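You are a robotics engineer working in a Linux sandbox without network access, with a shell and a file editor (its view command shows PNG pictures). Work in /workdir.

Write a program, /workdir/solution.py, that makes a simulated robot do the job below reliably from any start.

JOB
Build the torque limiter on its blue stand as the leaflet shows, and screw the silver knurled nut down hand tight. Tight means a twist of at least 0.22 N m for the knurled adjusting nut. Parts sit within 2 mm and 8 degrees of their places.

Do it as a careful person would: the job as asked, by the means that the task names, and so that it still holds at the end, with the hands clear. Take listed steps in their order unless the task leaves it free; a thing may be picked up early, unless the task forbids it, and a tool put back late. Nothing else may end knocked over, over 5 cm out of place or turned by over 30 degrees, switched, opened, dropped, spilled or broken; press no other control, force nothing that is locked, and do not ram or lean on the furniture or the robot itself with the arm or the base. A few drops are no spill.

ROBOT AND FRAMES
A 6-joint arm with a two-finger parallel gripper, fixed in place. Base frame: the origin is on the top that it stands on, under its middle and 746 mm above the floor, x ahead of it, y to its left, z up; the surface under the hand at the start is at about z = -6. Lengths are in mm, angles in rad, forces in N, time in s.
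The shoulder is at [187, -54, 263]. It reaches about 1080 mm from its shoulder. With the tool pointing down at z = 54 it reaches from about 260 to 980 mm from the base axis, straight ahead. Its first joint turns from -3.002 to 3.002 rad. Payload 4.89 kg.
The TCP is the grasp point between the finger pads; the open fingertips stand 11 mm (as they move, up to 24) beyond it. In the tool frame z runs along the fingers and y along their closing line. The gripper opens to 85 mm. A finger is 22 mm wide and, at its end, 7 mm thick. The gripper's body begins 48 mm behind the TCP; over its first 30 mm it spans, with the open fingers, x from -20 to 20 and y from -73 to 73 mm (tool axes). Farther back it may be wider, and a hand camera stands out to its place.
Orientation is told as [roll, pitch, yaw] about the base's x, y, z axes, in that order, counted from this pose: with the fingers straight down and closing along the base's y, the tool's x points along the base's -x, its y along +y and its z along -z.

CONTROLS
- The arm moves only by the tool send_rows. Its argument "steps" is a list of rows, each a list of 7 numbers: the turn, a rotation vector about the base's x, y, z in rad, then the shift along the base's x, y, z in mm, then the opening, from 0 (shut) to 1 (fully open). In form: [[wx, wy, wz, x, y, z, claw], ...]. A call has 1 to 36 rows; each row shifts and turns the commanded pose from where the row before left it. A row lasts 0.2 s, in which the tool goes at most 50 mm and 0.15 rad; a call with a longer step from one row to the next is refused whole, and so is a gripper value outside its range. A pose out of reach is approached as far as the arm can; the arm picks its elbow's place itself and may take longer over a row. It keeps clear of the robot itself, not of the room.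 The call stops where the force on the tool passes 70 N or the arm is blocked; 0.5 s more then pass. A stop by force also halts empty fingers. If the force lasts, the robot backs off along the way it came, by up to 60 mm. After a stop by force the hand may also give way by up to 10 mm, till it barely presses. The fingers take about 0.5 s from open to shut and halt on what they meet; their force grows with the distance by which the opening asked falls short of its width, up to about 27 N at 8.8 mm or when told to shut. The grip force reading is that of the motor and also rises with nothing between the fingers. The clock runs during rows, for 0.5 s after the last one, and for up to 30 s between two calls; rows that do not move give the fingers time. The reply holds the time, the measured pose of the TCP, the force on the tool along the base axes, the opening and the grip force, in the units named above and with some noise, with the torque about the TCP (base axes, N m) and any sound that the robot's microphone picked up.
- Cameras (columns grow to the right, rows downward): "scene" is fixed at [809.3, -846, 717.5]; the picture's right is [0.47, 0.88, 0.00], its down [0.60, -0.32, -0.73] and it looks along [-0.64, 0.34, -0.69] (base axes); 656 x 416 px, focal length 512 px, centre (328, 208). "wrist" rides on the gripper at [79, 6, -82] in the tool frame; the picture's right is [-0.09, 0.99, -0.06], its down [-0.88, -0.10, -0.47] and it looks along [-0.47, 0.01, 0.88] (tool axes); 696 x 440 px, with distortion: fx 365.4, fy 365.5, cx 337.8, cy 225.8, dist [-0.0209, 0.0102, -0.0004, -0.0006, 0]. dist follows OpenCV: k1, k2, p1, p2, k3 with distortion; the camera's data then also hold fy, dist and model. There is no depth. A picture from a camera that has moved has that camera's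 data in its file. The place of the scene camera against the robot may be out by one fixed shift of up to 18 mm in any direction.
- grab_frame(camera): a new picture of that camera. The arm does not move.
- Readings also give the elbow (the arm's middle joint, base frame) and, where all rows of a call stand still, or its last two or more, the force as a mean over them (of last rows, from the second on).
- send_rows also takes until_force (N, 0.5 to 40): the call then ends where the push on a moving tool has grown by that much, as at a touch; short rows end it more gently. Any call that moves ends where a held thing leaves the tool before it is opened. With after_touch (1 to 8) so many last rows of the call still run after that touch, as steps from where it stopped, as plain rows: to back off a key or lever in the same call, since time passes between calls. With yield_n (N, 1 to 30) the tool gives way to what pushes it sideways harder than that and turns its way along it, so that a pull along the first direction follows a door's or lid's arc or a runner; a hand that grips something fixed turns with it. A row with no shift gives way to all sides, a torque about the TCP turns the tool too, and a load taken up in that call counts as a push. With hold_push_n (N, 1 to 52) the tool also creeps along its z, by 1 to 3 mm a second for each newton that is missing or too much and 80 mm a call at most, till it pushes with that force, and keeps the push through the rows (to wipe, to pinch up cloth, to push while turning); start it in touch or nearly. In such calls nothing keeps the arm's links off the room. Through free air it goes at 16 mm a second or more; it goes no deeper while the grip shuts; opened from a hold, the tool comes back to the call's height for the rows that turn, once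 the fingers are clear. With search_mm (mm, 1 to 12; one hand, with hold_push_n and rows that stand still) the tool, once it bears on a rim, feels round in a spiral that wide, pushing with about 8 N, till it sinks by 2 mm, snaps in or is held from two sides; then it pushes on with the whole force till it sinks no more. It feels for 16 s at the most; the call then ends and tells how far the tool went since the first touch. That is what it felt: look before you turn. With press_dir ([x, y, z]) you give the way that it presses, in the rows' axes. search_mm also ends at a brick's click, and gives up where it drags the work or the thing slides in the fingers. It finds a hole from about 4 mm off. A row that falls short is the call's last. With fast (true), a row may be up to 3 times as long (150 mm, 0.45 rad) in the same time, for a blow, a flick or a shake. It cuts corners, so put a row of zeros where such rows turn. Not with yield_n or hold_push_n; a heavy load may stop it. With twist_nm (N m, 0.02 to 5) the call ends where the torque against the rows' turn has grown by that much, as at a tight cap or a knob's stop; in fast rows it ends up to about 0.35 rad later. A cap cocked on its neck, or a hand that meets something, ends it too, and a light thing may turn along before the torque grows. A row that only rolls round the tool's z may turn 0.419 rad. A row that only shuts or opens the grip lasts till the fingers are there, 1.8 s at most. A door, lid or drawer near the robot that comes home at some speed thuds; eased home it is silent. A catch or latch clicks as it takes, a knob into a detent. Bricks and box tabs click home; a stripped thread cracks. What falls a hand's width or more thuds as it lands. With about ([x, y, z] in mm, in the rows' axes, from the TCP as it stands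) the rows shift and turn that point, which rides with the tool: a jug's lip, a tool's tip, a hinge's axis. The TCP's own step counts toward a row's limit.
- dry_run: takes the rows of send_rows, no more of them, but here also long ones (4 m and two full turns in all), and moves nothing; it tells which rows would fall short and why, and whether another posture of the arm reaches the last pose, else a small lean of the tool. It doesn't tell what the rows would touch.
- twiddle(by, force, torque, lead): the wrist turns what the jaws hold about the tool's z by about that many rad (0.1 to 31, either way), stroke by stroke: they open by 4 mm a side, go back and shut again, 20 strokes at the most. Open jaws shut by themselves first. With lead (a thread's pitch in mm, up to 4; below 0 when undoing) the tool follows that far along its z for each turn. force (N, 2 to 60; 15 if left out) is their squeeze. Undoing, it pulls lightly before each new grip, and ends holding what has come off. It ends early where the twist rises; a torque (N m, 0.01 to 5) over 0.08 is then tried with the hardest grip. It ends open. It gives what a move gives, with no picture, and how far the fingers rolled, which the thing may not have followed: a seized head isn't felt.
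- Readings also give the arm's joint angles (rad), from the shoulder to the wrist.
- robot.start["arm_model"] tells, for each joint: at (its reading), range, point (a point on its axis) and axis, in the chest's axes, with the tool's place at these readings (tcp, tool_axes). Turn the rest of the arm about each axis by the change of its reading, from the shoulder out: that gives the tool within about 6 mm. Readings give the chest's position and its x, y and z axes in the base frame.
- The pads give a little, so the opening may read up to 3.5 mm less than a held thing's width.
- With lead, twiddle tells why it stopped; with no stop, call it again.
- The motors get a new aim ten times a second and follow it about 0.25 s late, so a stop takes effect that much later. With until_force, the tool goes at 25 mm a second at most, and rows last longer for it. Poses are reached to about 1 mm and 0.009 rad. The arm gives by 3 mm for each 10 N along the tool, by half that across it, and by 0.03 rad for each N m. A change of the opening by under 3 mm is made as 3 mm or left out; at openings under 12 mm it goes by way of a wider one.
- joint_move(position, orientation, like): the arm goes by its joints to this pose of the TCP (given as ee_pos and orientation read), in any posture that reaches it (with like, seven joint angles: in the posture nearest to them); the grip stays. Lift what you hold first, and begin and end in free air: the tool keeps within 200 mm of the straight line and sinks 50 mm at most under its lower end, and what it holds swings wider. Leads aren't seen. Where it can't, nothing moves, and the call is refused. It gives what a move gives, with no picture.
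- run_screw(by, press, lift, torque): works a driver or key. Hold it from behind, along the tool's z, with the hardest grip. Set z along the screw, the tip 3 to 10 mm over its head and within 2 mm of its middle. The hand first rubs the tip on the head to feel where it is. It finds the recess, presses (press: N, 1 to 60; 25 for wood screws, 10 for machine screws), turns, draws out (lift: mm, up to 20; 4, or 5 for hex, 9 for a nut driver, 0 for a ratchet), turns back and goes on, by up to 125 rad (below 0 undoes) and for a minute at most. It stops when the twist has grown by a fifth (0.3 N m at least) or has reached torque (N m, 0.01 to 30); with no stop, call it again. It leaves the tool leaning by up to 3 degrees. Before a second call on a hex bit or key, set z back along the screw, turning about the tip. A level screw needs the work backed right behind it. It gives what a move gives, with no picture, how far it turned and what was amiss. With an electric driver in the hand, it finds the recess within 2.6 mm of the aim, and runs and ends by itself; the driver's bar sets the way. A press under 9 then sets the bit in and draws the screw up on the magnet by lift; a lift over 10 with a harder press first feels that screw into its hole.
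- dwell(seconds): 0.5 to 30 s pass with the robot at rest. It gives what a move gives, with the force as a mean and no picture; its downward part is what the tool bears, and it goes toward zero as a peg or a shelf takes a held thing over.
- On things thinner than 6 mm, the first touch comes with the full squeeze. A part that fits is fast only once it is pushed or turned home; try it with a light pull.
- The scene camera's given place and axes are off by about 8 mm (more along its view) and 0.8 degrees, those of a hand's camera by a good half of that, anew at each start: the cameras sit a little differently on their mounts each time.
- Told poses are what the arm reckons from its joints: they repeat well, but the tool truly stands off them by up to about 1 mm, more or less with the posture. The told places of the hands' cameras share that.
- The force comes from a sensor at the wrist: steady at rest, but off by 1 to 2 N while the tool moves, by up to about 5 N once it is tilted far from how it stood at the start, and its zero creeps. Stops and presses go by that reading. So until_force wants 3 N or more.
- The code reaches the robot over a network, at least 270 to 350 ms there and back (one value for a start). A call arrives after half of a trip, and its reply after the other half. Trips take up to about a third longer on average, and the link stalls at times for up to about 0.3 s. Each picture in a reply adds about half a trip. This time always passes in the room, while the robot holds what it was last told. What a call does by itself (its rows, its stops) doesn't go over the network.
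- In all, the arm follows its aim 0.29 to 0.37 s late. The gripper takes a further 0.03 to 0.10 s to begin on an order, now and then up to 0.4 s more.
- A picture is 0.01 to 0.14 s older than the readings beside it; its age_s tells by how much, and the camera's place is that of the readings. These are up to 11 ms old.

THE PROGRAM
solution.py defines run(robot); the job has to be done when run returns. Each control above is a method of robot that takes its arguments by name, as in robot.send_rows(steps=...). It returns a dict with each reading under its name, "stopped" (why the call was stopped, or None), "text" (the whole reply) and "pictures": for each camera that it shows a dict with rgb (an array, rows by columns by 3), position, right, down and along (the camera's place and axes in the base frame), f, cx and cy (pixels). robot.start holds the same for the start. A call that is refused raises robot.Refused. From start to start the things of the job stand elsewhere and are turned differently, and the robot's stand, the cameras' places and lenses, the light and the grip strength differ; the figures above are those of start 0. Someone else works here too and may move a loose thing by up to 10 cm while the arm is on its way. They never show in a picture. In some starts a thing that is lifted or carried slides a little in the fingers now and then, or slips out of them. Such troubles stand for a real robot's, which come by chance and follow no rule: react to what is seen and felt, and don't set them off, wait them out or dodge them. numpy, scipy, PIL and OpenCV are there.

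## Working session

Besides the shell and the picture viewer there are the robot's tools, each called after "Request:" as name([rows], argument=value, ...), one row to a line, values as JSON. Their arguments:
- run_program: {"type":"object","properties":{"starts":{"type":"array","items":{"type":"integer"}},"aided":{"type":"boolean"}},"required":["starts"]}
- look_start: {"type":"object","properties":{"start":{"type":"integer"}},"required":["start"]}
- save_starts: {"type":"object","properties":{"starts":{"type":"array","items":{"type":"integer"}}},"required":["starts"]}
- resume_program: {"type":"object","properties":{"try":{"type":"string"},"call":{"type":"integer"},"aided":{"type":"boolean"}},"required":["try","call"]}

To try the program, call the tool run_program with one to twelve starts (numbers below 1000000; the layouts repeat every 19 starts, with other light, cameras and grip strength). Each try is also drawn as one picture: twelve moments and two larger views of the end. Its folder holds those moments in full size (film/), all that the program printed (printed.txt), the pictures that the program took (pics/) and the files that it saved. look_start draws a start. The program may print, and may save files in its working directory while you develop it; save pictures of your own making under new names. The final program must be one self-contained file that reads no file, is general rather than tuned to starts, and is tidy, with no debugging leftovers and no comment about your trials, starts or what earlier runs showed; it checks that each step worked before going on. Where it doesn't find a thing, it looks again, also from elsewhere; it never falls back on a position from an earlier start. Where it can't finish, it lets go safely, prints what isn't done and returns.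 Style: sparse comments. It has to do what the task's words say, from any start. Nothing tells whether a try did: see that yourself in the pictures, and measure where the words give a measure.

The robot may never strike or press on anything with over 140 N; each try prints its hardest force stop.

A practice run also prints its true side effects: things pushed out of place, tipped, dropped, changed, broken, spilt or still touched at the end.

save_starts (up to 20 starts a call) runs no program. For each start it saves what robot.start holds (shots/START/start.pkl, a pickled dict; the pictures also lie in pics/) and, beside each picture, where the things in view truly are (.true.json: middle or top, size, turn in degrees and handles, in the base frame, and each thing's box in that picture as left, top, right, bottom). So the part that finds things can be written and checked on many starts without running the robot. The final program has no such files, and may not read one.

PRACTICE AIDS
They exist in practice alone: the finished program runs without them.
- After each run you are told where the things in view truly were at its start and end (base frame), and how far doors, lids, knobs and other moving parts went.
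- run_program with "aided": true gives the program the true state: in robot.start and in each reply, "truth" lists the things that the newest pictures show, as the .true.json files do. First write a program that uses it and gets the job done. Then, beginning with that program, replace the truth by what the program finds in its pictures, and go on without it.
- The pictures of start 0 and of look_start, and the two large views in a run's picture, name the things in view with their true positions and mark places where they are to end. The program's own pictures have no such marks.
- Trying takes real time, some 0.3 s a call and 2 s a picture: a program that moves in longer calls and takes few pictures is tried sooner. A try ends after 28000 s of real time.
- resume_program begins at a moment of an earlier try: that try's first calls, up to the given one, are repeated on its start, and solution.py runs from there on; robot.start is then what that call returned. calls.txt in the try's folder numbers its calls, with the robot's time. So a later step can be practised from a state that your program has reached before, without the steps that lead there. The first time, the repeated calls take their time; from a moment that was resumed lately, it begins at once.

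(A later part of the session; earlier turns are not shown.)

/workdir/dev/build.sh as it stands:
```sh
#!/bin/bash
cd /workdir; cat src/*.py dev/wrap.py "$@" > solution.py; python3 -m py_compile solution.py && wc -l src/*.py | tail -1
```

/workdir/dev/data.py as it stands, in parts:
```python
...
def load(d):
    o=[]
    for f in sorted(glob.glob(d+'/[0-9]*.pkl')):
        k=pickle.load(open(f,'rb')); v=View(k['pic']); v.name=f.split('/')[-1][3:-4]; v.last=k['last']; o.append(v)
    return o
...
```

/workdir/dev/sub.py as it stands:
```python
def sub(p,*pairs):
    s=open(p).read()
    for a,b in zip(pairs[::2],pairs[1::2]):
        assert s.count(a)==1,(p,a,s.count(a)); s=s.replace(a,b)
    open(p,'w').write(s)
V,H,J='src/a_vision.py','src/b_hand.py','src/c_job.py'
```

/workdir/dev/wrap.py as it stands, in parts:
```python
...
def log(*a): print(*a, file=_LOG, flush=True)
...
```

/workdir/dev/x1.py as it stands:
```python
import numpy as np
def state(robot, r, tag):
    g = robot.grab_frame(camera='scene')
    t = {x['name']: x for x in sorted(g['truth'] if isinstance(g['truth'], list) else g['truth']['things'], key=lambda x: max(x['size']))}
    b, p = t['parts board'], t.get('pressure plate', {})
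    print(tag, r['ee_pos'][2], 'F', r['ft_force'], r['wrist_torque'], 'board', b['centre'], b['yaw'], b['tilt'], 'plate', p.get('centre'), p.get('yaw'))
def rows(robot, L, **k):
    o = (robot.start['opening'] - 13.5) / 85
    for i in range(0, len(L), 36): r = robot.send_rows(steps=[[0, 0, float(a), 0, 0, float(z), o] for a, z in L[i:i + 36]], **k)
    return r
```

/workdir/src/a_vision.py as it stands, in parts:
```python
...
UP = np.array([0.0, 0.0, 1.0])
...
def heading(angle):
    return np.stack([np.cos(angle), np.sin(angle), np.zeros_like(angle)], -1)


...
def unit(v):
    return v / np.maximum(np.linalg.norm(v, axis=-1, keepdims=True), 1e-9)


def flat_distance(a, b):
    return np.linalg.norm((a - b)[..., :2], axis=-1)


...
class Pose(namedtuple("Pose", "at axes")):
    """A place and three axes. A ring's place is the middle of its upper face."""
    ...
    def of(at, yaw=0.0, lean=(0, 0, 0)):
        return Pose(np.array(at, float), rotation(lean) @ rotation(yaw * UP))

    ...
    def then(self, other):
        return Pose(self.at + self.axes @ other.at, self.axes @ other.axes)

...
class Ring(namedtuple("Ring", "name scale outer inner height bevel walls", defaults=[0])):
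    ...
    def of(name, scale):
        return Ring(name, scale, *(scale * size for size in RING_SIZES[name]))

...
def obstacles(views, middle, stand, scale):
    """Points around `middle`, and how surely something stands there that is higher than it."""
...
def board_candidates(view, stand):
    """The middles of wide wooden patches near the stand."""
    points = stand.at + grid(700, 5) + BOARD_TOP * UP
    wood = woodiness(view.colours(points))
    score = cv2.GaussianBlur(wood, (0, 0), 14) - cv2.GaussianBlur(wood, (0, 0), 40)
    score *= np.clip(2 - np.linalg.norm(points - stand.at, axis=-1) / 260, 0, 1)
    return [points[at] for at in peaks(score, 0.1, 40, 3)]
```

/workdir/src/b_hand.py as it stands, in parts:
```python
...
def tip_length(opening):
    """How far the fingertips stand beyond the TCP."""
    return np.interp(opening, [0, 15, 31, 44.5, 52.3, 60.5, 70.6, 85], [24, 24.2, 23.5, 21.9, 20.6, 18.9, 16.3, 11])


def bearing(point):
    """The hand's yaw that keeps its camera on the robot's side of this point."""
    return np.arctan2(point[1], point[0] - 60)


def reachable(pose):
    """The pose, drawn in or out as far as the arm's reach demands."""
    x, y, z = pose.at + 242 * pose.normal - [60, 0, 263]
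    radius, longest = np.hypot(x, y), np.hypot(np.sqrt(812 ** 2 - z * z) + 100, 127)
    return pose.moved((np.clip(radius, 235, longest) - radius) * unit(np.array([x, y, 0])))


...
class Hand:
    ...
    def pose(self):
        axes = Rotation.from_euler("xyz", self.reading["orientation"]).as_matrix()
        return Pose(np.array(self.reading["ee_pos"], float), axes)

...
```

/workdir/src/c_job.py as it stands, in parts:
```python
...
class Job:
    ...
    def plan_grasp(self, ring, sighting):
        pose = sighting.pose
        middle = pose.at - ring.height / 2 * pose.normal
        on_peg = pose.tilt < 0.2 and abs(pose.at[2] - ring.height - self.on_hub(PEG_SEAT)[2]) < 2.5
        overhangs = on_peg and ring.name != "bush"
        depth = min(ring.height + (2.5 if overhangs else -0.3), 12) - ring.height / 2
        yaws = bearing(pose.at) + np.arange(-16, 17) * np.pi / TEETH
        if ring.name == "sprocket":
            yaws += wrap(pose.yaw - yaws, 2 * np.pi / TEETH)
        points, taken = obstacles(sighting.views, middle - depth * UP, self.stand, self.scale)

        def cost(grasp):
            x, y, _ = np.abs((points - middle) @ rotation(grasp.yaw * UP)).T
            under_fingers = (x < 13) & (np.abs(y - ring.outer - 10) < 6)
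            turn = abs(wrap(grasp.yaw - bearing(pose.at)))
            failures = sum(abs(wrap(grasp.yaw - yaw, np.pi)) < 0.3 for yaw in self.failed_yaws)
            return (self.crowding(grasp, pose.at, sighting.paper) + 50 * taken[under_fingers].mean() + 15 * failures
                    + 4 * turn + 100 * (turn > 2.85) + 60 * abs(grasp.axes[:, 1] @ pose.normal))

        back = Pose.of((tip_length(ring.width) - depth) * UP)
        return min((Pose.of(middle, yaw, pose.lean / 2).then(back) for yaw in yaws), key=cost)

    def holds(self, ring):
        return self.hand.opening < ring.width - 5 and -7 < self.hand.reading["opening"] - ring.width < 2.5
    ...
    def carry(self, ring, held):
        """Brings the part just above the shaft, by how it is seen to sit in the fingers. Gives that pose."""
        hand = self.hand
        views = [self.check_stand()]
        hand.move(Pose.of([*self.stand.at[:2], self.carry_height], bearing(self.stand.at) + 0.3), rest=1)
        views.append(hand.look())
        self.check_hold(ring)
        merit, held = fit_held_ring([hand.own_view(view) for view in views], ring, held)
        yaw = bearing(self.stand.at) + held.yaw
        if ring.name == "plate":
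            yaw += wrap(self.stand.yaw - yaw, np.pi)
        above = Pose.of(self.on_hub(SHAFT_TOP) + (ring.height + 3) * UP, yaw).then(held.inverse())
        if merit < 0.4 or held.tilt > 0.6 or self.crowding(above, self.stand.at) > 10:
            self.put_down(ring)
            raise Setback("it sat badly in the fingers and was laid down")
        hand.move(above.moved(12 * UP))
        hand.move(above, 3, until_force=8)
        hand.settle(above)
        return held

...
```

```bash
cd /workdir && python3 dev/sum.py 021 | cut -c1-420; grep -n "add  nut" runs/021_start153/log.txt; awk '/> add  nut/{f=1} f' runs/021_start153/log.txt | grep -v "^< fit_flat\|^< fit_lean" | head -90 | cut -c1-200
```

```text
132 L18 cal1.07,0.31 !!measure_stand:"the pictures of the stand don't agree") SPOT cal1.01,0.98 | lin i 85 h93 L1.7 E0.0 | bus i 91 h92 L1.3 E-0.3 | spr i 80 h79 L-0.2 E-0.2 | lin i 88 h94 L3.9 E-0.0 | pla i 90 h86 L-1.3 E-0.4 | nut i 100 h79 L3.8 tw tw tw! E-0.4 794s
137 L4 cal1.08,0.96 | lin i 89 h90(0.3 -0.3 2.8 p2) L4.6 E0.1 | bus i 82 h91 L2.1 E-1.0 | spr i 86 h73 L1.5 E-0.2 | lin i 88 h90(-0.2 -0.3 2.1 p-1) L5.2 E-0.1 | pla i 83 h81 L2.2 E-0.4 | nut i 100 h88 L5.9 tw tw! E-0.6 691s
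152 L0 cal1.01,0.98 | lin i 93 h93 L0.6 E-0.2 | bus i 80 h94 L0.3 E-0.7 | spr i 85 h73 L-0.2 E-0.3 | lin i 92 h93 L2.3 E-0.1 | pla i 87 h74 L-1.2 E-0.2 | nut i 99 !!close_on:"it isn't between the fingers") i 99 h89 L4.2 tw tw! E-0.2 744s
153 L1 cal1.07,0.99 | lin i 87 h94 L1.5 E-0.1 | bus i 86 h95 L0.6 E-1.1 | spr i 86 h83 L-0.8 E-0.2 | lin i 89 h95(1.8 -0.1 3.2 p-1) L5.8 E-0.7 | pla i 82 h84 L-0.2 E-0.3 | nut i 100 !!check_stand:'row 3: the held thing left the tool i 84 T32 !!close_on:"the hand didn't get to its place") i 100 T31 !!close_on:"the hand didn't get to its place") i 83 T32 !!close_on:"the hand didn't get to its place") i 100 T32 !!close_
154 L2 cal1.04,0.99 | lin i 87 h94 L2.0 E0.2 | bus i 96 h89 L0.7 E-0.3 | spr i 81 h67 L-1.9 E-0.0 | lin i 85 h94 L3.2 E-0.1 | pla i 94 h88 L-0.4 E-0.1 | nut i 99 h75 L4.3 tw tw tw! E-0.3 658s
155 L3 cal1.05,0.98 | lin i 92 h94 L1.4 E-0.1 | bus i 95 h93 L0.4 E-0.7 | spr i 88 h62 L-1.3 E-0.2 | lin i 95 h93 L2.2 E-0.3 | pla i 87 h87 L0.2 E-0.2 | nut i 99 h73 L4.9 tw tw tw! E-0.3 657s
156 L4 cal1.07,0.92 | lin i 90 S[0.73, 0.1, 0.0, 0.2] h92 L2.1 E-0.1 | bus i 73 h91 L0.9 E-0.7 | spr i 91 S[0.72, 0.1, -0.3, 0.1] h69 L-1.8 E-0.3 | lin i 92 S[0.64, 0.4, 0.6, 0.3] h91 L3.4 E-0.5 | pla i 93 h80 L1.3 E-0.3 | nut i 100 h79 L5.6 tw tw tw! E-0.3 777s
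157 L5 cal0.96,0.41 !!measure_stand:"the pictures of the stand don't agree") SPOT cal0.93,0.95 | lin i 83 S[0.64, -0.2, 0.2, -0.0] h94(-0.9 0.3 3.7 p-0) L4.9 E-0.1 | bus i 84 h93 L0.6 E-0.8 | spr i 77 S[0.73, -0.5, 0.1, -0.2] h70 L-0.7 E-0.4 | lin i 86 S[0.71, -0.2, 0.4, -0.0] h96 L1.7 E-0.2 | pla i 89 S[0.73, -0.2, 0.2, -0.2] h88(-0.9 0.2 -0.2 p-2) L0.3 E-0.3 | nut i 97 h80 L4.6 tw tw tw! E-0.2 743s
158 L6 cal1.03,0.96 | lin i 96 h93 L1.8 E-0.4 | bus i 92 THUD !!check_stand:'row 6: the held thing left the tool i 90 h94 L1.3 E-0.8 | spr i 82 S[0.9, -0.4, 0.6, 0.2] h65 !!carry:'row 3: the held thing left the tool E-0.3 | lin i 89 h92 L3.5 E-0.3 | pla i 92 h89 L-1.0 E-0.5 | nut i 99 h77 L5.6 tw tw tw! E-0.4 705s
159 L7 cal0.96,0.96 | lin i 87 h93 L1.5 E-0.6 | bus i 75 h91 L-0.8 E-1.0 | spr i 76 S[0.73, 0.1, 0.6, 0.1] h85 L1.1 E-0.7 | lin i 88 h93 L1.3 E-0.4 | pla i 83 h87 L0.1 E-0.3 | nut i 97 S[0.73, 0.1, 0.2, 0.1] h91 L5.9 tw tw tw! E-0.2 718s
160 L8 cal1.02,0.98 | lin i 88 h94 L-1.4 E-0.3 | bus i 94 h90 L0.7 E-0.9 | spr i 84 h68 L-0.3 E-0.3 | lin i 94 h93 L2.9 E-0.3 | pla i 89 h88 L-1.7 E-0.3 | nut i i 100 h77 L3.8 tw tw tw! E-0.3 787s
161 L9 cal1.01,0.36 !!measure_stand:"the pictures of the stand don't agree") SPOT cal1.01,0.97 | lin i 85 h96 L0.5 E0.2 | bus i 88 h89 L1.2 E-0.2 | spr i 85 h71 L-0.2 E0.1 | lin i 83 h95 L3.2 E0.0 | pla i 84 h84 L-1.3 E-0.2 | nut i 98 h75 L3.8 tw tw tw! E-0.3 761s
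369:> add  nut 70.00 #200
> add  nut 70.00 #200
> pick  nut #200
> find  nut #200
     . 201 send [  0.    0.  179.5] t 438.1 [547.9, -228.6, 271.4] [0.0, 0.0, -0.611] F [0.3, 0.0, -0.5] [0.0, 0.06, -0.01] o 85.3  
     . 202 send [231.4   2.2  -0. ] t 440.8 [780.0, -226.4, 271.4] [0.0, -0.002, -0.352] F [-0.4, -0.3, 0.1] [0.04, -0.05, -0.01] o 85.3  
     . 204 send [-31.6 -84.3  -0. ] t 443.0 [748.2, -311.4, 271.3] [0.0, -0.002, -0.355] F [0.6, 0.1, 0.1] [0.0, 0.1, -0.01] o 85.3  
> inspect  nut P([ 865.3 -424.5   26.2] y-0.3 l[0. 0.]) True [V38, V39] 0 #205
< nearest_leaflet [V38, V39, V1] [ 865.35 -424.49   -3.67] = [ 865.35 -520.49   -3.67]
     . 206 send [102.5 -79.4   0. ] t 449.4 [850.2, -389.7, 270.7] [-0.003, 0.002, -0.483] F [-0.1, 0.5, -0.2] [-0.06, 0.0, 0.01] o 85.3  
     . 207 send [  27.7  -13.8 -132.9] t 451.5 [878.4, -403.7, 138.0] [-0.003, 0.002, -0.482] F [0.4, -0.3, 0.2] [0.04, 0.06, 0.01] o 85.3  
     . 209 send [-27.8 -51.9   0.1] t 454.5 [850.6, -455.7, 138.3] [-0.003, 0.002, -0.483] F [0.8, 0.2, 0.0] [-0.02, 0.13, 0.0] o 85.3  
< fit_lying_ring [V40, V41] nut = [1.00, P([ 863.4 -424.6   26.2] y-0.0 l[0. 0.])]
< inspect = [P([ 863.4 -424.6   26.2] y-0.0 l[0. 0.]), [V40, V41], [ 865.35 -520.49   -3.67]]
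< find = [P([ 863.4 -424.6   26.2] y-0.0 l[0. 0.]), [V40, V41], [ 865.35 -520.49   -3.67]]
> plan_grasp  nut [P([ 863.4 -424.6   26.2] y-0.0 l[0. 0.]), [V40, V41], [ 865.35 -520.49   -3.67]] #210
< plan_grasp = P([ 863.4 -424.6   36.1] y-27.9 l[0. 0.])
     . 211 send [13.  31.1 -0. ] t 458.0 [863.8, -424.4, 138.3] [-0.002, 0.002, -0.49] F [0.2, -0.3, -0.2] [0.05, 0.04, 0.0] o 55.2  
     . 212 send [ -0.1  -0.1 -22.2] t 459.4 [862.7, -424.6, 116.1] [-0.002, 0.002, -0.49] F [0.2, 0.0, 0.3] [0.01, 0.04, 0.01] o 55.2  
> close_on  nut P([ 863.4 -424.6   36.1] y-27.9 l[0. 0.]) #212
     . 213 send [  0.2  -0.  -58. ] u8 t 462.9 [863.4, -424.4, 58.4] [-0.002, 0.0, -0.49] F [0.5, 0.0, 0.4] [0.01, 0.08, 0.0] o 55.2  
     . 214 send [  0.    0.  -22.3] u5 t 466.3 [863.2, -424.7, 35.8] [-0.002, 0.002, -0.49] F [0.5, -0.2, 0.3] [0.03, 0.06, 0.0] o 55.2  
     . 215 send [0. 0. 0.] t 468.1 [863.1, -424.6, 35.8] [0.003, -0.003, -0.483] F [0.4, 0.0, 0.2] [0.04, 0.04, 0.0] o 44.0  
     . 216 send [ 0.  0. 14.] t 470.2 [863.0, -424.6, 49.6] [0.001, -0.004, -0.485] F [0.2, -0.1, -1.9] [0.02, 0.03, -0.01] o 44.0  
< pick = P([ 0.3  0.  -9.6] y27.7 l[0.  0.2])
> carry  nut P([ 0.3  0.  -9.6] y27.7 l[0.  0.2]) #216
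> check_stand  #216
     . 217 send [ 0.   0.  88.6] t 471.7 [864.0, -424.6, 137.8] [0.001, -0.005, -0.485] F [0.1, -0.2, -0.7] [0.03, 0.02, -0.02] o 31.2 row 3: the held thing left the tool; t 
! check_stand Setback('stopped in row 3: the held thing left the tool; the commanded pose is now the measured one')
! carry Setback('stopped in row 3: the held thing left the tool; the commanded pose is now the measured one')
> let_go  nut #217
     . 218 send [0. 0. 0.] t 473.6 [864.1, -424.6, 137.9] [0.001, -0.004, -0.485] F [0.1, -0.2, -0.9] [0.03, 0.02, -0.02] o 55.2  
> pick  nut #218
> find  nut #218
     . 219 send [-23.3  12.3 133.5] t 475.3 [840.6, -412.3, 271.3] [0.001, -0.005, -0.485] F [-0.3, 0.0, -0.6] [0.03, -0.03, -0.01] o 85.3  
     . 220 send [13.2 38.   0. ] t 477.0 [853.8, -373.9, 271.1] [0.002, -0.003, -0.483] F [-0.2, -0.2, -0.1] [0.02, -0.04, -0.01] o 85.3  
     . 222 send [-42.  -79.7   0.1] t 479.4 [811.8, -454.4, 271.5] [0.0, 0.002, -0.485] F [0.5, 0.2, -0.2] [-0.02, 0.09, 0.0] o 85.3  
> inspect  nut P([ 868.8 -437.9   13.4] y-1.0 l[0. 0.]) False [V42, V43] 0 #223
< nearest_leaflet [V42, V43, V1] [ 868.84 -437.95   -3.67] = [ 868.84 -521.95   -3.67]
     . 224 send [0. 0. 0.] t 484.8 [812.0, -454.5, 271.1] [-0.002, 0.004, -0.483] F [0.5, 0.1, 0.0] [-0.02, 0.08, 0.0] o 85.3  
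     . 225 send [34.2 55.   0. ] u10 t 488.4 [846.0, -398.9, 271.5] [-0.002, 0.002, -0.492] F [-0.1, -0.1, -0.3] [0.01, -0.01, 0.01] o 85.3  
     . 226 send [  27.4  -13.9 -133.1] u10 t 494.9 [873.2, -413.1, 137.8] [-0.002, 0.003, -0.492] F [0.3, 0.2, 0.1] [-0.02, 0.04, 0.0] o 85.3  
     . 227 send [0. 0. 0.] t 496.3 [873.2, -413.2, 137.9] [-0.002, 0.002, -0.492] F [0.2, 0.2, 0.1] [-0.01, 0.02, 0.0] o 85.3  
     . 229 send [-28.  -51.2   0.1] t 498.4 [844.8, -464.0, 138.8] [0.002, -0.004, -0.499] F [0.5, 0.4, -0.1] [-0.05, 0.08, 0.0] o 85.3  
< fit_lying_ring [V44, V45] nut = [0.84, P([ 866.8 -439.    21.2] y0.7 l[31.6  2.5])]
< inspect = [P([ 866.8 -439.    21.2] y0.7 l[31.6  2.5]), [V44, V45], [ 868.84 -521.95   -3.67]]
< find = [P([ 866.8 -439.    21.2] y0.7 l[31.6  2.5]), [V44, V45], [ 868.84 -521.95   -3.67]]
> plan_grasp  nut [P([ 866.8 -439.    21.2] y0.7 l[31.6  2.5]), [V44, V45], [ 868.84 -521.95   -3.67]] #230
< plan_grasp = P([ 866.8 -439.5   31.7] y-78.6 l[15.8  1.2])
     . 231 send [-23.6  33.3  -0.2] t 502.5 [821.9, -431.1, 138.0] [0.039, 0.276, -1.37] F [0.4, -0.2, -0.3] [0.04, 0.07, 0.02] o 55.2  
     . 232 send [  2.8  -1.8 -29.5] t 503.9 [824.4, -433.3, 108.8] [0.039, 0.276, -1.368] F [0.4, 0.0, 0.4] [-0.02, 0.06, 0.01] o 55.2  
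> close_on  nut P([ 866.8 -439.5   31.7] y-78.6 l[15.8  1.2]) #232
     . 233 send [ 42.8 -12.6 -55.8] u8 t 505.5 [829.1, -433.3, 101.3] [0.04, 0.274, -1.368] F [0.2, -0.3, 0.4] [0.04, 0.04, 0.0] o 55.2  
     . 234 send [26.7 -8.6  0. ] u20 t 506.8 [830.0, -433.1, 101.2] [0.038, 0.267, -1.368] F [-0.1, -0.1, -0.4] [0.03, -0.01, 0.0] o 55.2  
     . 235 send [26.1 -8.7  0. ] u20 t 508.1 [830.8, -432.8, 101.5] [0.04, 0.265, -1.368] F [-0.2, -0.1, -0.3] [0.02, -0.01, 0.0] o 55.2  
     . 236 send [25.5 -8.9  0. ] u20 t 509.4 [832.0, -433.9, 101.1] [0.047, 0.265, -1.367] F [0.4, -0.3, 0.0] [0.04, 0.06, 0.01] o 55.2  
     . 237 send [24.7 -8.1  0. ] u20 t 510.6 [833.4, -433.6, 101.1] [0.051, 0.264, -1.367] F [0.0, -0.2, -0.4] [0.04, 0.0, 0.0] o 55.2  
! close_on Setback("the hand didn't get to its place")
! pick Setback("the hand didn't get to its place")
> let_go  nut #237
     . 238 send [0. 0. 0.] t 512.2 [833.4, -433.6, 101.0] [0.051, 0.264, -1.367] F [0.0, -0.4, -0.5] [0.07, 0.02, 0.0] o 55.2  
> pick  nut #238
> find  nut #238
     . 239 send [-30.3  19.5 170.2] t 514.2 [803.3, -414.1, 271.0] [0.054, 0.258, -1.367] F [0.3, -0.4, -0.4] [0.07, 0.05, -0.01] o 85.3  
     . 240 send [20.9 36.4  0.1] t 517.3 [823.1, -377.9, 271.4] [-0.002, -0.002, -0.506] F [0.1, -0.1, -0.5] [0.01, 0.02, -0.01] o 85.3  
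     . 242 send [-43.3 -78.7  -0. ] t 519.6 [779.9, -456.6, 271.1] [0.0, -0.002, -0.506] F [0.4, 0.4, 0.0] [-0.05, 0.06, -0.01] o 85.3  
> inspect  nut P([ 864.2 -434.1   26.2] y0.1 l[0. 0.]) False [V46, V47] 0 #243
< nearest_leaflet [V46, V47, V1] [ 864.24 -434.14   -3.67] = [ 868.24 -522.14   -3.67]
     . 244 send [0.  0.  0.1] t 525.3 [780.0, -456.4, 271.0] [-0.002, -0.002, -0.506] F [0.6, 0.5, -0.2] [-0.06, 0.09, 0.0] o 85.3  
     . 245 send [40.8 11.3  0.1] u10 t 530.3 [819.9, -444.3, 271.0] [0.0, -0.002, 3.088] F [0.1, 0.0, -0.2] [-0.01, 0.01, 0.01] o 85.3  
     . 246 send [  21.5  -12.6 -133.1] u10 t 536.9 [841.5, -456.9, 137.4] [0.0, -0.002, 3.088] F [0.1, 0.4, 0.3] [-0.04, 0.02, 0.01] o 85.3  
     . 247 send [0. 0. 0.] t 538.4 [841.5, -456.9, 137.6] [0.0, -0.002, 3.089] F [0.2, 0.1, 0.3] [-0.02, 0.04, 0.01] o 85.3  
     . 249 send [ 3.5 59.7  0.2] t 540.5 [845.5, -397.0, 138.2] [0.0, -0.002, 3.089] F [0.2, -0.3, 0.0] [0.05, 0.04, 0.0] o 85.3  
< fit_lying_ring [V48, V49] nut = [1.00, P([ 866.8 -439.3   19.7] y1.7 l[31.1  3.1])]
< inspect = [P([ 866.8 -439.3   19.7] y1.7 l[31.1  3.1]), [V48, V49], [ 868.24 -522.14   -3.67]]
< find = [P([ 866.8 -439.3   19.7] y1.7 l[31.1  3.1]), [V48, V49], [ 868.24 -522.14   -3.67]]
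> plan_grasp  nut [P([ 866.8 -439.3   19.7] y1.7 l[31.1  3.1]), [V48, V49], [ 868.24 -522.14   -3.67]] #250
< plan_grasp = P([ 866.9 -439.8   30.1] y-98.6 l[15.6  1.5])
     . 251 send [-24.4 -32.8   0. ] t 545.4 [820.6, -429.5, 137.5] [-0.068, 0.267, -1.733] F [0.4, 0.0, -0.4] [0.02, 0.07, 0.01] o 55.2  
     . 252 send [  3.2  -2.2 -30.9] t 546.8 [824.1, -432.2, 106.5] [-0.068, 0.267, -1.733] F [0.1, -0.3, 0.4] [0.03, 0.02, 0.01] o 55.2  
> close_on  nut P([ 866.9 -439.8   30.1] y-98.6 l[15.6  1.5]) #252
     . 253 send [ 43.3 -13.4 -55.7] u8 t 548.4 [827.7, -433.1, 99.5] [-0.066, 0.265, -1.733] F [0.0, -0.2, 0.0] [0.02, 0.01, 0.01] o 55.2  
     . 254 send [27.8 -8.8  0. ] u20 t 549.6 [829.6, -432.6, 99.6] [-0.065, 0.257, -1.731] F [0.4, -0.4, -0.2] [0.05, 0.09, 0.01] o 55.2  
     . 255 send [26.5 -9.2  0. ] u20 t 550.9 [830.4, -432.4, 99.5] [-0.061, 0.257, -1.731] F [0.0, -0.3, 0.0] [0.02, 0.02, -0.01] o 55.2  
     . 256 send [25.9 -9.3  0. ] u20 t 552.2 [831.7, -433.3, 99.1] [-0.054, 0.26, -1.729] F [0.3, -0.1, -0.1] [0.01, 0.06, 0.01] o 55.2  
     . 257 send [25.  -8.7  0. ] u20 t 553.4 [832.6, -433.0, 99.2] [-0.052, 0.259, -1.729] F [0.7, 0.3, 0.3] [-0.06, 0.1, 0.01] o 55.2  
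! close_on Setback("the hand didn't get to its place")
! pick Setback("the hand didn't get to its place")
> let_go  nut #257
     . 258 send [0. 0. 0.] t 555.0 [832.6, -433.1, 99.2] [-0.052, 0.259, -1.729] F [0.6, 0.4, 0.3] [-0.08, 0.1, 0.02] o 55.2  
> pick  nut #258
```

View /workdir/runs/021_start153/film.png

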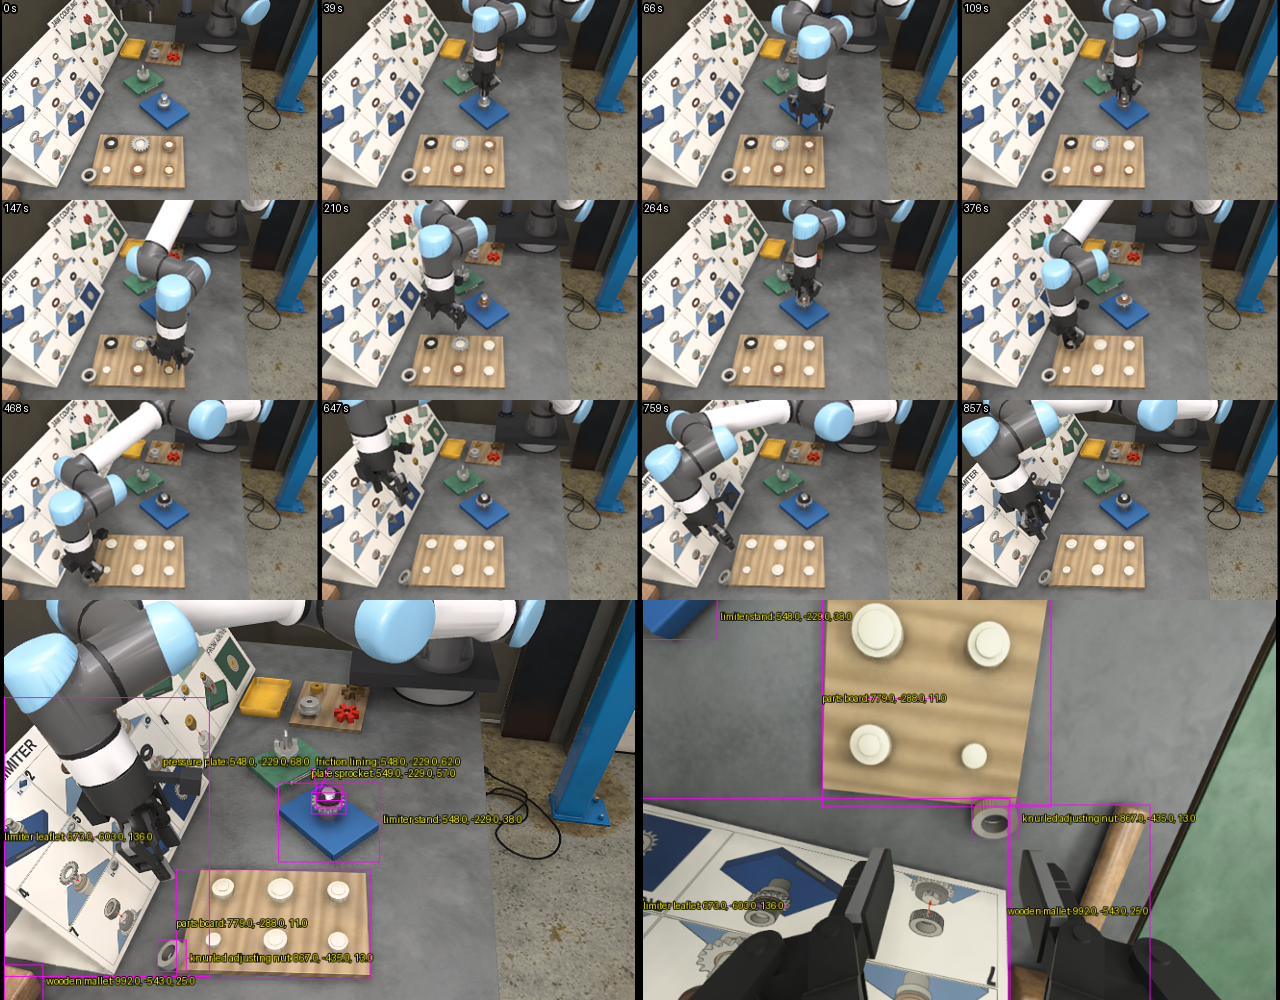

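```bash
cd /workdir && python3 - <<'E'
exec(open('dev/sub.py').read())
sub(J,
'''                    + 4 * turn + 100 * (turn > 2.85) + 60 * abs(grasp.axes[:, 1] @ pose.normal))

        back = Pose.of((tip_length(ring.width) - depth) * UP)
        return min((Pose.of(middle, yaw, pose.lean / 2).then(back) for yaw in yaws), key=cost)
''','''                    + 4 * turn + 100 * (turn > 2.85) + 60 * abs(grasp.axes[:, 1] @ pose.normal)
                    + 60 * np.linalg.norm(grasp.lean - leans[0]) + 5 * flat_distance(reachable(grasp).at, grasp.at))

        back = Pose.of((tip_length(ring.width) - depth) * UP)
        return min((Pose.of(middle, yaw, lean).then(back) for yaw, lean in product(yaws, leans)), key=cost)
''',
'''        points, taken = obstacles(''','''        outward = heading(bearing(pose.at) - np.pi / 2)  # fingers that point outward reach farther
        leans = [pose.lean / 2, pose.lean / 4, 0 * outward, 0.1 * outward, 0.2 * outward]
        points, taken = obstacles(''',
'held.tilt > 0.6','held.tilt > 0.5')
E
ls dev; cat dev/post.py; ls dev/*.py | xargs grep -l "HOOK\|STACK *=" 
```

```text
a.png
b.png
ba.pkl
base.py
build.sh
cal.pkl
data.py
exp1.py
exp2.py
far.pkl
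m.png
m2.png
mont.py
near.pkl
ov.py
post.py
sc0.png
sc1.png
sc2.png
sc3.png
sub.py
sum.py
t1.py
t10.py
t11.py
t12.py
t13.py
t14.py
t15.py
t16.py
t2.py
t3.py
t4.py
t5.py
t6.py
t7.py
t8.py
t9.py
vis0.py
wr0.png
wr1.png
wr2.png
wr3.png
wrap.py
x1.py
import pickle,os,sys
for s in sorted(map(int,os.listdir('shots'))):
    if s>=int(sys.argv[1]):
        k=pickle.load(open(f'shots/{s}/start.pkl','rb')); q=k['joint angles']
        if abs(q[5]-1.571)>.02 or abs(q[0]-q[6])>.02 or not 240<k['ee_pos'][2]<372: print('\n',s,s%19,k['ee_pos'],k['orientation'],q)
        else: print(s,end=' ')
dev/sum.py
dev/wrap.py
```

```bash
cd /workdir && cat > dev/mkres.py <<'E'
import sys,glob,pickle
d,first=sys.argv[1],int(sys.argv[2])
k=pickle.load(open(sorted(f for f in glob.glob(f'/workdir/runs/{d}/*.pkl') if 'scene' not in f)[-1],'rb'))
print(f'''
STACK = STACK[{first}:]
def _prep(self):
    self.hand.fix=np.array({k['fix'].tolist()}); self.stand=Pose(np.array({k['stand'][0].tolist()}),np.array({k['stand'][1].tolist()})); self.scale={k['scale']}
    self.boards = [self.stand.at + unit(place - self.stand.at) * min(flat_distance(place, self.stand.at), 280) for place in board_candidates(self.scene, self.stand)]
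Job.prepare=_prep
''')
E
python3 dev/mkres.py 021_start153 5 > dev/x1.py && dev/build.sh dev/x1.py
```

```text
 1096 total
```

Request:
resume_program(try="021_start153", call=218)

```text
start 153: the program ran to its end; ended at 748 s after 86 calls; force stops 0; side effects: none; picture: runs/022_start153/film.png
truly, at the start (base frame, mm): limiter stand middle [548.0, -229.0, 38.0], turned -133.0 degrees; friction lining middle [724.0, -195.0, 24.0], turned -15.0 degrees; bronze centre bush middle [820.0, -188.0, 25.0], turned -4.0 degrees; plate sprocket middle [731.0, -291.0, 25.0], turned -177.0 degrees; friction lining middle [826.0, -283.0, 24.0], turned 25.0 degrees; pressure plate middle [739.0, -388.0, 25.0], turned 53.0 degrees; knurled adjusting nut middle [863.0, -425.0, 18.0], turned 145.0 degrees; coupling stand middle [388.0, -332.0, 47.0], turned 136.0 degrees; upper coupling hub middle [193.0, -307.0, 25.0], turned 176.0 degrees; limiter leaflet middle [673.0, -603.0, 136.0], turned 176.0 degrees; new spider middle [200.0, -217.0, 18.0], turned 176.0 degrees
truly, at the end (base frame, mm): limiter stand middle [548.0, -229.0, 38.0], turned -133.0 degrees; plate sprocket middle [549.0, -229.0, 57.0], turned 175.0 degrees; friction lining middle [548.0, -229.0, 62.0], turned 14.0 degrees; pressure plate middle [548.0, -229.0, 68.0], turned 47.0 degrees; knurled adjusting nut middle [548.0, -229.0, 79.0], turned -7.0 degrees; coupling stand middle [388.0, -332.0, 47.0], turned 136.0 degrees; parts board middle [779.0, -287.0, 11.0], turned -176.0 degrees; limiter leaflet middle [673.0, -603.0, 136.0], turned 176.0 degrees; parts board middle [149.0, -258.0, 7.0], turned 176.0 degrees
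The nut has to be taken again: it sat badly in the fingers and was laid down
The torque limiter is built and its nut is tight.
```

```bash
cd /workdir && python3 dev/sum.py 022; awk '/> plan_grasp/{f=1} f' runs/022_start153/log.txt | grep -v "^< fit_flat\|^< fit_lean" | head -40 | cut -c1-170
```

```text
153 L1 | nut i 100 T32 h96(0.4 -0.1 -0.2 p31) PUT_DOWN !!carry:'it sat badly in the fingers and was laid  i 100 h60 L11.4 tw tw tw! E-0.1 267s
> plan_grasp  nut [P([ 866.9 -439.3   20.4] y1.1 l[31.6  2.8]), [V4, V5], [ 846.29 -516.84   -3.67]] #14
< plan_grasp = P([ 866.5 -434.8   31.6] y-78.6 l[0. 0.])
     . 15 send [ 14.7 -32.7   0.1] t 515.3 [862.8, -432.6, 137.7] [-0.002, 0.004, -1.372] F [-0.2, 0.2, -0.3] [-0.02, -0.03, 0.01] o 55.2  
     . 16 send [  3.1  -1.7 -26.5] t 516.7 [866.0, -434.1, 111.4] [-0.001, 0.005, -1.373] F [0.0, 0.2, 0.3] [-0.02, 0.02, 0.0] o 55.2  
> close_on  nut P([ 866.5 -434.8   31.6] y-78.6 l[0. 0.]) #16
     . 17 send [  0.4  -0.4 -58. ] u8 t 520.1 [865.8, -434.2, 53.2] [-0.004, -0.003, -1.374] F [0.1, 0.0, 0.5] [0.0, 0.03, 0.0] o 55.2  
     . 18 send [ 0.5 -0.4  0. ] u20 t 521.4 [866.6, -434.1, 53.6] [-0.004, -0.003, -1.374] F [0.0, 0.3, 0.4] [-0.05, 0.0, -0.01] o 55.2  
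     . 19 send [-0.1 -0.5  0. ] u20 t 522.6 [866.9, -435.3, 53.5] [-0.004, -0.003, -1.374] F [0.1, 0.4, 0.5] [-0.05, 0.03, 0.0] o 55.2  
     . 20 send [-0.3  0.4  0. ] u20 t 523.8 [867.0, -435.2, 53.6] [-0.004, -0.003, -1.374] F [0.2, 0.0, 0.4] [0.02, 0.04, 0.0] o 55.2  
     . 21 send [-0.3  0.3  0. ] u20 t 524.9 [865.9, -434.3, 54.1] [-0.004, -0.003, -1.374] F [0.5, 0.2, 0.2] [-0.02, 0.08, -0.01] o 55.2  
     . 22 send [  0.    0.  -22.5] u5 t 528.3 [865.6, -434.6, 31.0] [-0.004, -0.003, -1.374] F [0.2, 0.3, 0.5] [-0.03, 0.03, 0.01] o 55.2  
     . 23 send [0. 0. 0.] t 530.1 [865.5, -434.7, 31.0] [-0.004, -0.003, -1.374] F [-0.2, -0.3, 0.8] [0.02, 0.06, 0.0] o 44.8  
     . 24 send [ 0.  0. 14.] t 532.1 [865.7, -434.4, 45.3] [-0.004, -0.003, -1.374] F [0.4, 0.2, -2.2] [-0.02, 0.07, -0.01] o 44.8  
< pick = P([  4.7   0.  -10.6] y79.8 l[ 0.  31.7])
> carry  nut P([  4.7   0.  -10.6] y79.8 l[ 0.  31.7]) #24
> check_stand  #24
     . 25 send [-3.2  1.7 93.1] t 533.7 [862.9, -432.3, 138.2] [-0.004, -0.005, -1.374] F [1.1, 0.0, -1.9] [0.0, 0.19, -0.01] o 44.8  
     . 26 send [-292.7  187.7    0. ] t 536.9 [569.7, -244.7, 138.0] [0.002, 0.002, -0.434] F [0.5, -0.1, -1.4] [0.03, 0.08, -0.01] o 44.8  
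< rel stand 0.95 [-0.3 -0.1] 0.0
< follow_stand V6 P([ 548.1 -228.7   -3.7] y48.1 l[0. 0.]) = [0.95, P([ 547.8 -228.8   -3.7] y48.1 l[0. 0.])]
< check_stand = V6
     . 28 send [-22.   16.4   0.1] t 539.3 [548.0, -228.1, 138.4] [0.003, 0.0, -0.141] F [0.3, -0.1, -1.3] [0.02, 0.06, 0.0] o 44.8  
< fit_held_ring [V6, V7] nut = [0.96, P([  5.1  -0.1 -10.8] y74.0 l[ 3.3 30.8])]
> put_down  nut #29
     . 30 send [-38.4 -42.9  -0. ] t 542.4 [509.1, -270.4, 137.9] [-0.005, 0.0, 0.836] F [0.3, 0.6, -1.1] [-0.07, 0.06, 0.0] o 44.4  
     . 31 send [  0.2  -0.3 -18.6] t 543.7 [509.4, -271.4, 119.6] [0.002, -0.004, 0.843] F [0.2, 0.2, -0.9] [-0.03, 0.04, 0.0] o 44.4  
     . 32 send [  0.1   0.  -80. ] u10 t 550.2 [509.5, -271.5, 43.9] [0.0, -0.004, 0.843] F [0.6, -0.3, 1.1] [-0.02, 0.08, -0.01] o 44.4 row 27: F changed by as much as w
     . 33 send [0. 0. 0.] t 552.1 [509.5, -271.5, 43.9] [0.0, -0.004, 0.843] F [0.6, 0.0, 0.4] [0.0, 0.09, 0.01] o 54.5  
! carry Setback('it sat badly in the fingers and was laid down')
> let_go  nut #33
     . 34 send [0. 0. 0.] t 553.7 [509.5, -271.5, 43.9] [0.0, -0.004, 0.843] F [0.7, -0.1, 0.5] [0.0, 0.12, 0.0] o 54.5  
> pick  nut #34
> find  nut #34
     . 35 send [  0.    0.  227.4] t 556.2 [509.6, -271.2, 271.8] [0.0, -0.004, 0.843] F [0.7, -0.1, -0.5] [0.03, 0.1, 0.0] o 85.3  
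     . 36 send [-7.9 50.7 -0.1] t 559.4 [501.5, -220.1, 271.1] [0.0, -0.002, -0.541] F [0.5, -0.2, -0.4] [0.02, 0.06, -0.01] o 85.3  
     . 38 send [-46.4 -77.2   0.1] t 561.7 [454.2, -296.9, 271.2] [0.002, -0.002, -0.539] F [0.9, 0.7, 0.1] [-0.09, 0.15, -0.01] o 85.3  
> inspect  nut P([ 510.  -271.5   34.7] y-0.0 l[0. 0.]) True [V8, V9] 0 #39
< nearest_leaflet [V8, V9, V1] [ 510.01 -271.49   -3.67] = [ 422.01 -519.49   -3.67]
     . 40 send [87.6 34.9  0. ] t 567.4 [542.3, -262.1, 271.4] [-0.002, 0.0, -0.539] F [-0.2, -0.1, -0.2] [0.02, -0.04, 0.0] o 85.3  
     . 41 send [   0.1   -0.1 -133.1] t 569.3 [542.1, -261.9, 138.0] [0.002, 0.0, -0.548] F [0.2, 0.0, 0.5] [-0.01, 0.02, 0.02] o 85.3  
```

```bash
cd /workdir && awk '/#39/{f=1} f' runs/022_start153/log.txt | grep -v "^< fit_flat\|^< fit_lean" | tail -n +8 | cut -c1-190
```

```text
< find = [P([ 509.6 -271.7   34.7] y-0.1 l[0. 0.]), [V10, V11], [ 422.01 -519.49   -3.67]]
> plan_grasp  nut [P([ 509.6 -271.7   34.7] y-0.1 l[0. 0.]), [V10, V11], [ 422.01 -519.49   -3.67]] #44
< plan_grasp = P([ 509.6 -271.7   44.6] y8.9 l[0. 0.])
     . 45 send [-2.2 42.1  0.1] t 574.0 [509.9, -271.8, 138.1] [0.0, -0.002, 0.157] F [0.8, -0.4, -0.2] [0.07, 0.11, 0.0] o 54.5  
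     . 46 send [ -0.1   0.  -13.6] t 575.4 [510.0, -271.7, 124.3] [0.0, -0.002, 0.155] F [0.4, 0.0, 0.6] [-0.01, 0.07, 0.0] o 54.5  
> close_on  nut P([ 509.6 -271.7   44.6] y8.9 l[0. 0.]) #46
     . 47 send [ -0.1   0.  -57.9] u8 t 578.8 [509.7, -272.2, 66.9] [0.0, -0.002, 0.155] F [0.2, 0.2, 0.3] [0.0, 0.03, 0.0] o 54.5  
     . 48 send [-0.1  0.4  0. ] u20 t 580.0 [509.8, -272.2, 66.9] [0.0, -0.002, 0.155] F [-0.2, 0.4, 0.2] [-0.05, -0.01, 0.01] o 54.5  
     . 49 send [-0.2  0.4  0. ] u20 t 581.2 [509.5, -271.0, 66.9] [0.0, -0.002, 0.155] F [-0.3, 0.2, 0.4] [-0.03, -0.03, 0.01] o 54.5  
     . 50 send [ 0.  -0.5  0. ] u20 t 582.4 [509.6, -271.1, 66.9] [0.0, -0.002, 0.155] F [0.2, 0.1, 0.4] [-0.01, 0.02, 0.01] o 54.5  
     . 51 send [-0.  -0.4  0. ] u20 t 583.6 [509.6, -272.2, 66.8] [0.0, -0.002, 0.155] F [0.0, 0.6, 0.4] [-0.08, 0.0, 0.02] o 54.5  
     . 52 send [  0.    0.  -22.2] u5 t 587.0 [509.1, -272.2, 44.0] [0.0, -0.002, 0.155] F [-0.1, 0.0, 0.3] [0.01, -0.02, 0.0] o 54.5  
     . 53 send [0. 0. 0.] t 588.8 [509.1, -272.2, 44.0] [0.001, -0.002, 0.155] F [0.4, -0.3, 0.0] [0.05, 0.04, 0.0] o 44.4  
     . 54 send [ 0.  0. 14.] t 590.8 [508.9, -271.8, 57.6] [0.0, -0.002, 0.155] F [0.5, 0.3, -1.6] [-0.04, 0.09, -0.01] o 44.4  
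< pick = P([ 0.5  0.  -9.3] y-9.0 l[0.  0.1])
> carry  nut P([ 0.5  0.  -9.3] y-9.0 l[0.  0.1]) #54
> check_stand  #54
     . 55 send [ 0.   0.  80.1] t 592.4 [509.0, -271.8, 138.3] [0.0, -0.002, 0.155] F [0.1, -0.2, -1.9] [0.03, 0.03, -0.02] o 44.4  
     . 56 send [61.1 26.7 -0. ] t 594.6 [570.5, -244.9, 138.1] [0.0, -0.004, -0.437] F [0.1, -0.3, -1.5] [0.05, 0.02, -0.01] o 44.4  
< rel stand 0.98 [-0.4 -0.3] 0.1
< follow_stand V12 P([ 548.1 -228.7   -3.7] y48.1 l[0. 0.]) = [0.98, P([ 547.6 -228.9   -3.7] y48.2 l[0. 0.])]
< check_stand = V12
     . 58 send [-22.2  16.4   0. ] t 597.0 [547.7, -229.1, 137.6] [-0.002, 0.001, -0.138] F [0.9, -0.3, -1.5] [0.06, 0.14, 0.0] o 44.4  
< fit_held_ring [V12, V13] nut = [0.60, P([ 0.7  0.3 -9. ] y-9.0 l[-0.1  0. ])]
     . 60 send [ -0.6   0.1 -16.5] t 599.4 [547.8, -229.2, 121.7] [-0.002, 0.003, -0.436] F [0.5, 0.1, -0.6] [-0.01, 0.1, -0.01] o 44.4  
     . 61 send [ -0.1   0.2 -12. ] u8 t 601.4 [547.7, -229.0, 110.0] [-0.002, 0.003, -0.436] F [0.3, 0.0, -0.4] [0.0, 0.05, 0.01] o 44.4  
     . 62 send [-0.3  0.2  0. ] u20 t 602.6 [547.7, -229.0, 109.8] [-0.002, 0.003, -0.436] F [0.5, 0.1, -0.6] [-0.02, 0.08, 0.01] o 44.4  
     . 63 send [-0.3  0.2  0. ] u20 t 603.8 [547.2, -228.9, 109.5] [0.002, 0.002, -0.437] F [2.4, 1.5, -0.5] [-0.01, -0.04, 0.0] o 44.4  
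< carry = P([ 0.7  0.3 -9. ] y-9.0 l[-0.1  0. ])
> put_on  nut 70.00 P([ 0.7  0.3 -9. ] y-9.0 l[-0.1  0. ]) #63
     . 64 send [  0.    0.  -13.5] u9 t 605.4 [547.4, -228.5, 108.4] [0.0, 0.004, -0.437] F [1.0, 1.6, -0.6] [0.03, -0.03, 0.0] o 44.4 row 4: F changed by as much as was ask 
     . 65 send [0. 0. 0.] t 607.2 [547.4, -228.5, 108.4] [0.0, 0.004, -0.437] F [0.2, -0.1, 0.2] [0.01, 0.04, 0.02] o 54.5  
< rel put_on 11.4
< put_on = 99.40
> screw_down  nut 99.40 #65
     . 66 send [ 1.3 -0.4  2.5] u15 t 608.5 [548.2, -229.1, 110.8] [0.0, 0.002, -0.437] F [0.1, -0.2, 0.0] [0.02, 0.0, -0.01] o 54.5  
     . 67 send [-0.1  0.3  0. ] u20 t 609.7 [548.1, -229.0, 110.9] [0.0, 0.004, -0.437] F [0.1, -0.3, 0.0] [0.04, 0.02, 0.0] o 54.5  
     . 68 twid  b10 f20 t0.35 l1.6 t 652.2 [548.0, -228.8, 108.4] [0.004, 0.013, -1.007] F [0.2, 0.3, -0.2] [-0.04, 0.03, -0.01] o 66.4  10.001
     . 69 send [ 0.1  0.1 -0. ] u15 t 654.2 [547.7, -228.4, 108.1] [-0.001, 0.0, -0.438] F [0.5, 0.0, -0.3] [0.0, 0.07, 0.01] o 66.4  
     . 70 send [ 0.3 -0.2  0. ] u20 t 655.4 [547.7, -228.3, 108.0] [-0.001, 0.0, -0.438] F [0.6, -0.1, -0.3] [0.0, 0.09, 0.01] o 66.4  
     . 71 send [ 0.3 -0.2  0. ] u20 t 656.7 [547.9, -229.7, 108.1] [-0.001, 0.0, -0.438] F [0.3, 0.0, -0.4] [0.0, 0.05, -0.01] o 66.4  
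     . 72 send [0.1 0.7 0. ] u20 t 658.0 [548.4, -228.3, 107.9] [-0.001, 0.0, -0.438] F [0.1, 0.0, -0.5] [-0.01, 0.02, 0.0] o 66.4  
     . 73 send [-0.2 -0.2  0. ] u20 t 659.2 [548.4, -228.3, 107.9] [-0.001, 0.0, -0.438] F [0.0, 0.3, -0.1] [-0.04, -0.01, 0.0] o 66.4  
     . 74 twid  b10 f20 t0.35 l1.6 t 701.8 [548.1, -228.9, 106.1] [0.002, 0.003, -1.016] F [0.1, 0.6, 0.0] [-0.08, 0.01, -0.01] o 66.4  10.001
     . 75 send [-0.   0.2  0.5] u15 t 703.8 [548.1, -228.8, 106.6] [0.0, 0.0, -0.436] F [0.3, 0.6, -0.5] [-0.07, 0.05, 0.0] o 66.4  
     . 76 twid  b10 f20 t0.35 l1.6 t 730.2 [547.7, -228.4, 106.0] [-0.003, -0.005, -0.56] F [0.4, 0.5, -0.3] [-0.07, 0.06, -0.01] o 65.9 the twist at the wrist rose to the tor 2.985
< screw_down = True
> press_on  nut 70.00 99.40 #76
     . 77 send [ 0.   0.  21.9] t 731.5 [547.5, -228.3, 127.6] [-0.003, -0.007, -0.56] F [0.0, 0.1, -0.5] [-0.01, 0.02, -0.01] o 65.9  
     . 78 send [ 0.4 -0.3  0.1] t 732.8 [548.4, -229.2, 127.9] [0.004, -0.002, -0.56] F [0.5, 0.5, -0.4] [-0.07, 0.08, -0.01] o 65.9  
     . 79 send [0. 0. 0.] t 734.7 [547.7, -228.5, 127.8] [0.004, 0.0, -0.56] F [0.4, 0.0, 0.1] [0.0, 0.08, -0.01] o 30.0  
     . 80 send [ 0.3 -0.1  0. ] u20 t 735.9 [547.7, -228.5, 127.8] [0.004, 0.0, -0.56] F [0.2, -0.2, -0.2] [0.02, 0.04, 0.0] o 30.0  
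     . 81 send [ 0.3 -0.1  0. ] u20 t 737.1 [548.7, -228.5, 127.7] [0.004, 0.0, -0.56] F [0.4, 0.3, 0.0] [-0.03, 0.07, -0.01] o 30.0  
     . 82 send [-0.4 -0.1  0. ] u20 t 738.3 [548.7, -228.5, 127.7] [0.004, 0.0, -0.56] F [0.3, 0.4, -0.3] [-0.04, 0.05, 0.0] o 30.0  
     . 83 send [-0.4 -0.1  0. ] u20 t 739.5 [547.8, -229.5, 127.8] [0.005, 0.0, -0.56] F [0.2, 0.8, -0.2] [-0.11, 0.05, -0.01] o 30.0  
     . 84 send [  0.    0.  -19.8] u5 t 744.7 [547.9, -229.3, 111.4] [0.004, 0.0, -0.56] F [0.7, 0.2, 1.4] [-0.06, 0.1, 0.0] o 30.0 row 22: F changed by as much as was as 
     . 85 send [ 0.   0.  -2.5] u30 t 746.7 [547.9, -229.3, 111.4] [0.002, 0.0, -0.56] F [-0.3, 1.4, 5.5] [-0.12, 0.14, -0.01] o 30.0  
< rel press_on -0.1
< press_on = 87.86
> withdraw  #85
     . 86 send [ 0.   0.  89.3] t 748.3 [548.0, -229.2, 198.3] [0.004, -0.002, -0.56] F [0.3, -0.1, -0.6] [0.04, 0.06, -0.01] o 30.0  
real time 266.58703660964966
```

```bash
cd /workdir && python3 - <<'E'
import glob,re
for d in sorted(glob.glob('runs/021_*')+glob.glob('runs/016_*')):
    L=open(d+'/log.txt').read().split('\n'); o=[]
    for i,l in enumerate(L):
        if l.startswith('< carry ='):
            F=re.search(r'F (\[.*?\])',L[i-1]).group(1); F=eval(F); o.append('%s %.1f/%.1f'%(L[i+1].split()[2][:3],(F[0]**2+F[1]**2)**.5,F[2]))
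    print(d[-4:],' '.join(o))
E
```

```text
t132 
t134 lin 0.8/0.0 bus 0.9/-0.2 spr 1.2/-0.7 lin 1.2/0.2 pla 1.0/-1.0 nut 1.0/-1.1
t135 lin 0.6/0.3 bus 0.6/0.8 spr 0.3/0.1 lin 0.3/0.8 pla 0.6/0.1 nut 0.4/-0.9
t137 
t138 lin 0.7/0.8 bus 0.2/0.7 spr 0.2/0.0 lin 0.6/0.9 pla 0.5/0.2 nut 1.0/-0.4
t143 lin 0.0/0.2 bus 0.4/0.5 spr 0.5/-0.4 lin 0.4/0.5 pla 0.0/-0.3 nut 0.4/-0.2
t144 lin 0.4/0.4 bus 1.0/0.1 spr 0.3/0.0 lin 0.5/1.0 pla 0.7/0.2 nut 0.1/-1.0
t145 lin 0.7/0.9 bus 1.0/0.9 spr 0.7/0.2 lin 0.3/0.9 pla 0.7/0.7 nut 0.5/0.4
t146 lin 1.0/0.3 bus 0.9/0.7 spr 0.7/-0.4 lin 0.6/0.4 pla 0.5/-0.4 nut 0.5/-0.8
t148 lin 0.4/0.0 bus 0.5/0.5 spr 0.6/-0.1 lin 0.4/0.4 pla 0.1/-0.2 nut 0.2/-0.8
t149 lin 0.4/0.3 bus 0.8/-0.3 spr 0.3/-1.1 lin 0.5/0.2 pla 0.4/-0.1 nut 1.3/-0.6
1937 lin 0.2/-0.6 bus 0.4/-0.6 spr 1.3/-0.7 lin 1.0/-0.3 pla 0.2/-0.4 nut 0.3/-0.7
t132 lin 1.1/0.3 bus 0.7/0.6 spr 0.7/-0.7 lin 1.2/0.4 pla 0.8/-0.2 nut 0.4/-0.4
t137 lin 0.2/0.4 bus 0.4/-0.2 spr 0.2/-0.4 lin 0.2/-0.1 pla 0.7/0.1 nut 0.5/-0.9
t152 lin 0.4/1.0 bus 0.6/0.6 spr 0.5/0.1 lin 0.4/0.6 pla 0.4/0.6 nut 0.8/0.4
t153 lin 0.1/-0.1 bus 0.4/0.1 spr 0.4/-1.4 lin 0.1/0.1 pla 0.6/-0.7
t154 lin 0.3/0.4 bus 0.3/0.1 spr 0.5/-0.6 lin 0.4/-0.3 pla 0.1/-0.6 nut 0.2/-1.2
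t155 lin 0.7/0.6 bus 0.8/0.0 spr 0.7/-0.8 lin 0.9/-0.1 pla 1.2/-0.4 nut 1.2/-1.0
t156 lin 0.4/0.3 bus 0.6/-0.1 spr 0.4/-1.0 lin 0.2/-0.1 pla 1.1/-1.1 nut 0.8/-1.2
t157 lin 0.7/0.2 bus 0.2/-0.1 spr 0.6/-0.1 lin 0.2/-0.3 pla 0.8/-0.1 nut 0.5/-0.3
t158 lin 0.5/0.1 bus 0.6/0.4 lin 1.5/0.4 pla 1.2/0.4 nut 0.6/0.2
t159 lin 0.6/-1.1 bus 0.2/-1.2 spr 1.0/-1.6 lin 0.4/-1.1 pla 1.1/-2.1 nut 1.4/-1.9
t160 lin 0.4/0.5 bus 0.4/0.3 spr 0.5/0.2 lin 0.2/1.1 pla 0.7/-0.2 nut 0.7/-0.4
t161 lin 1.2/0.0 bus 0.6/0.5 spr 0.7/-1.4 lin 1.6/0.0 pla 1.2/-0.7 nut 1.3/-2.0
```

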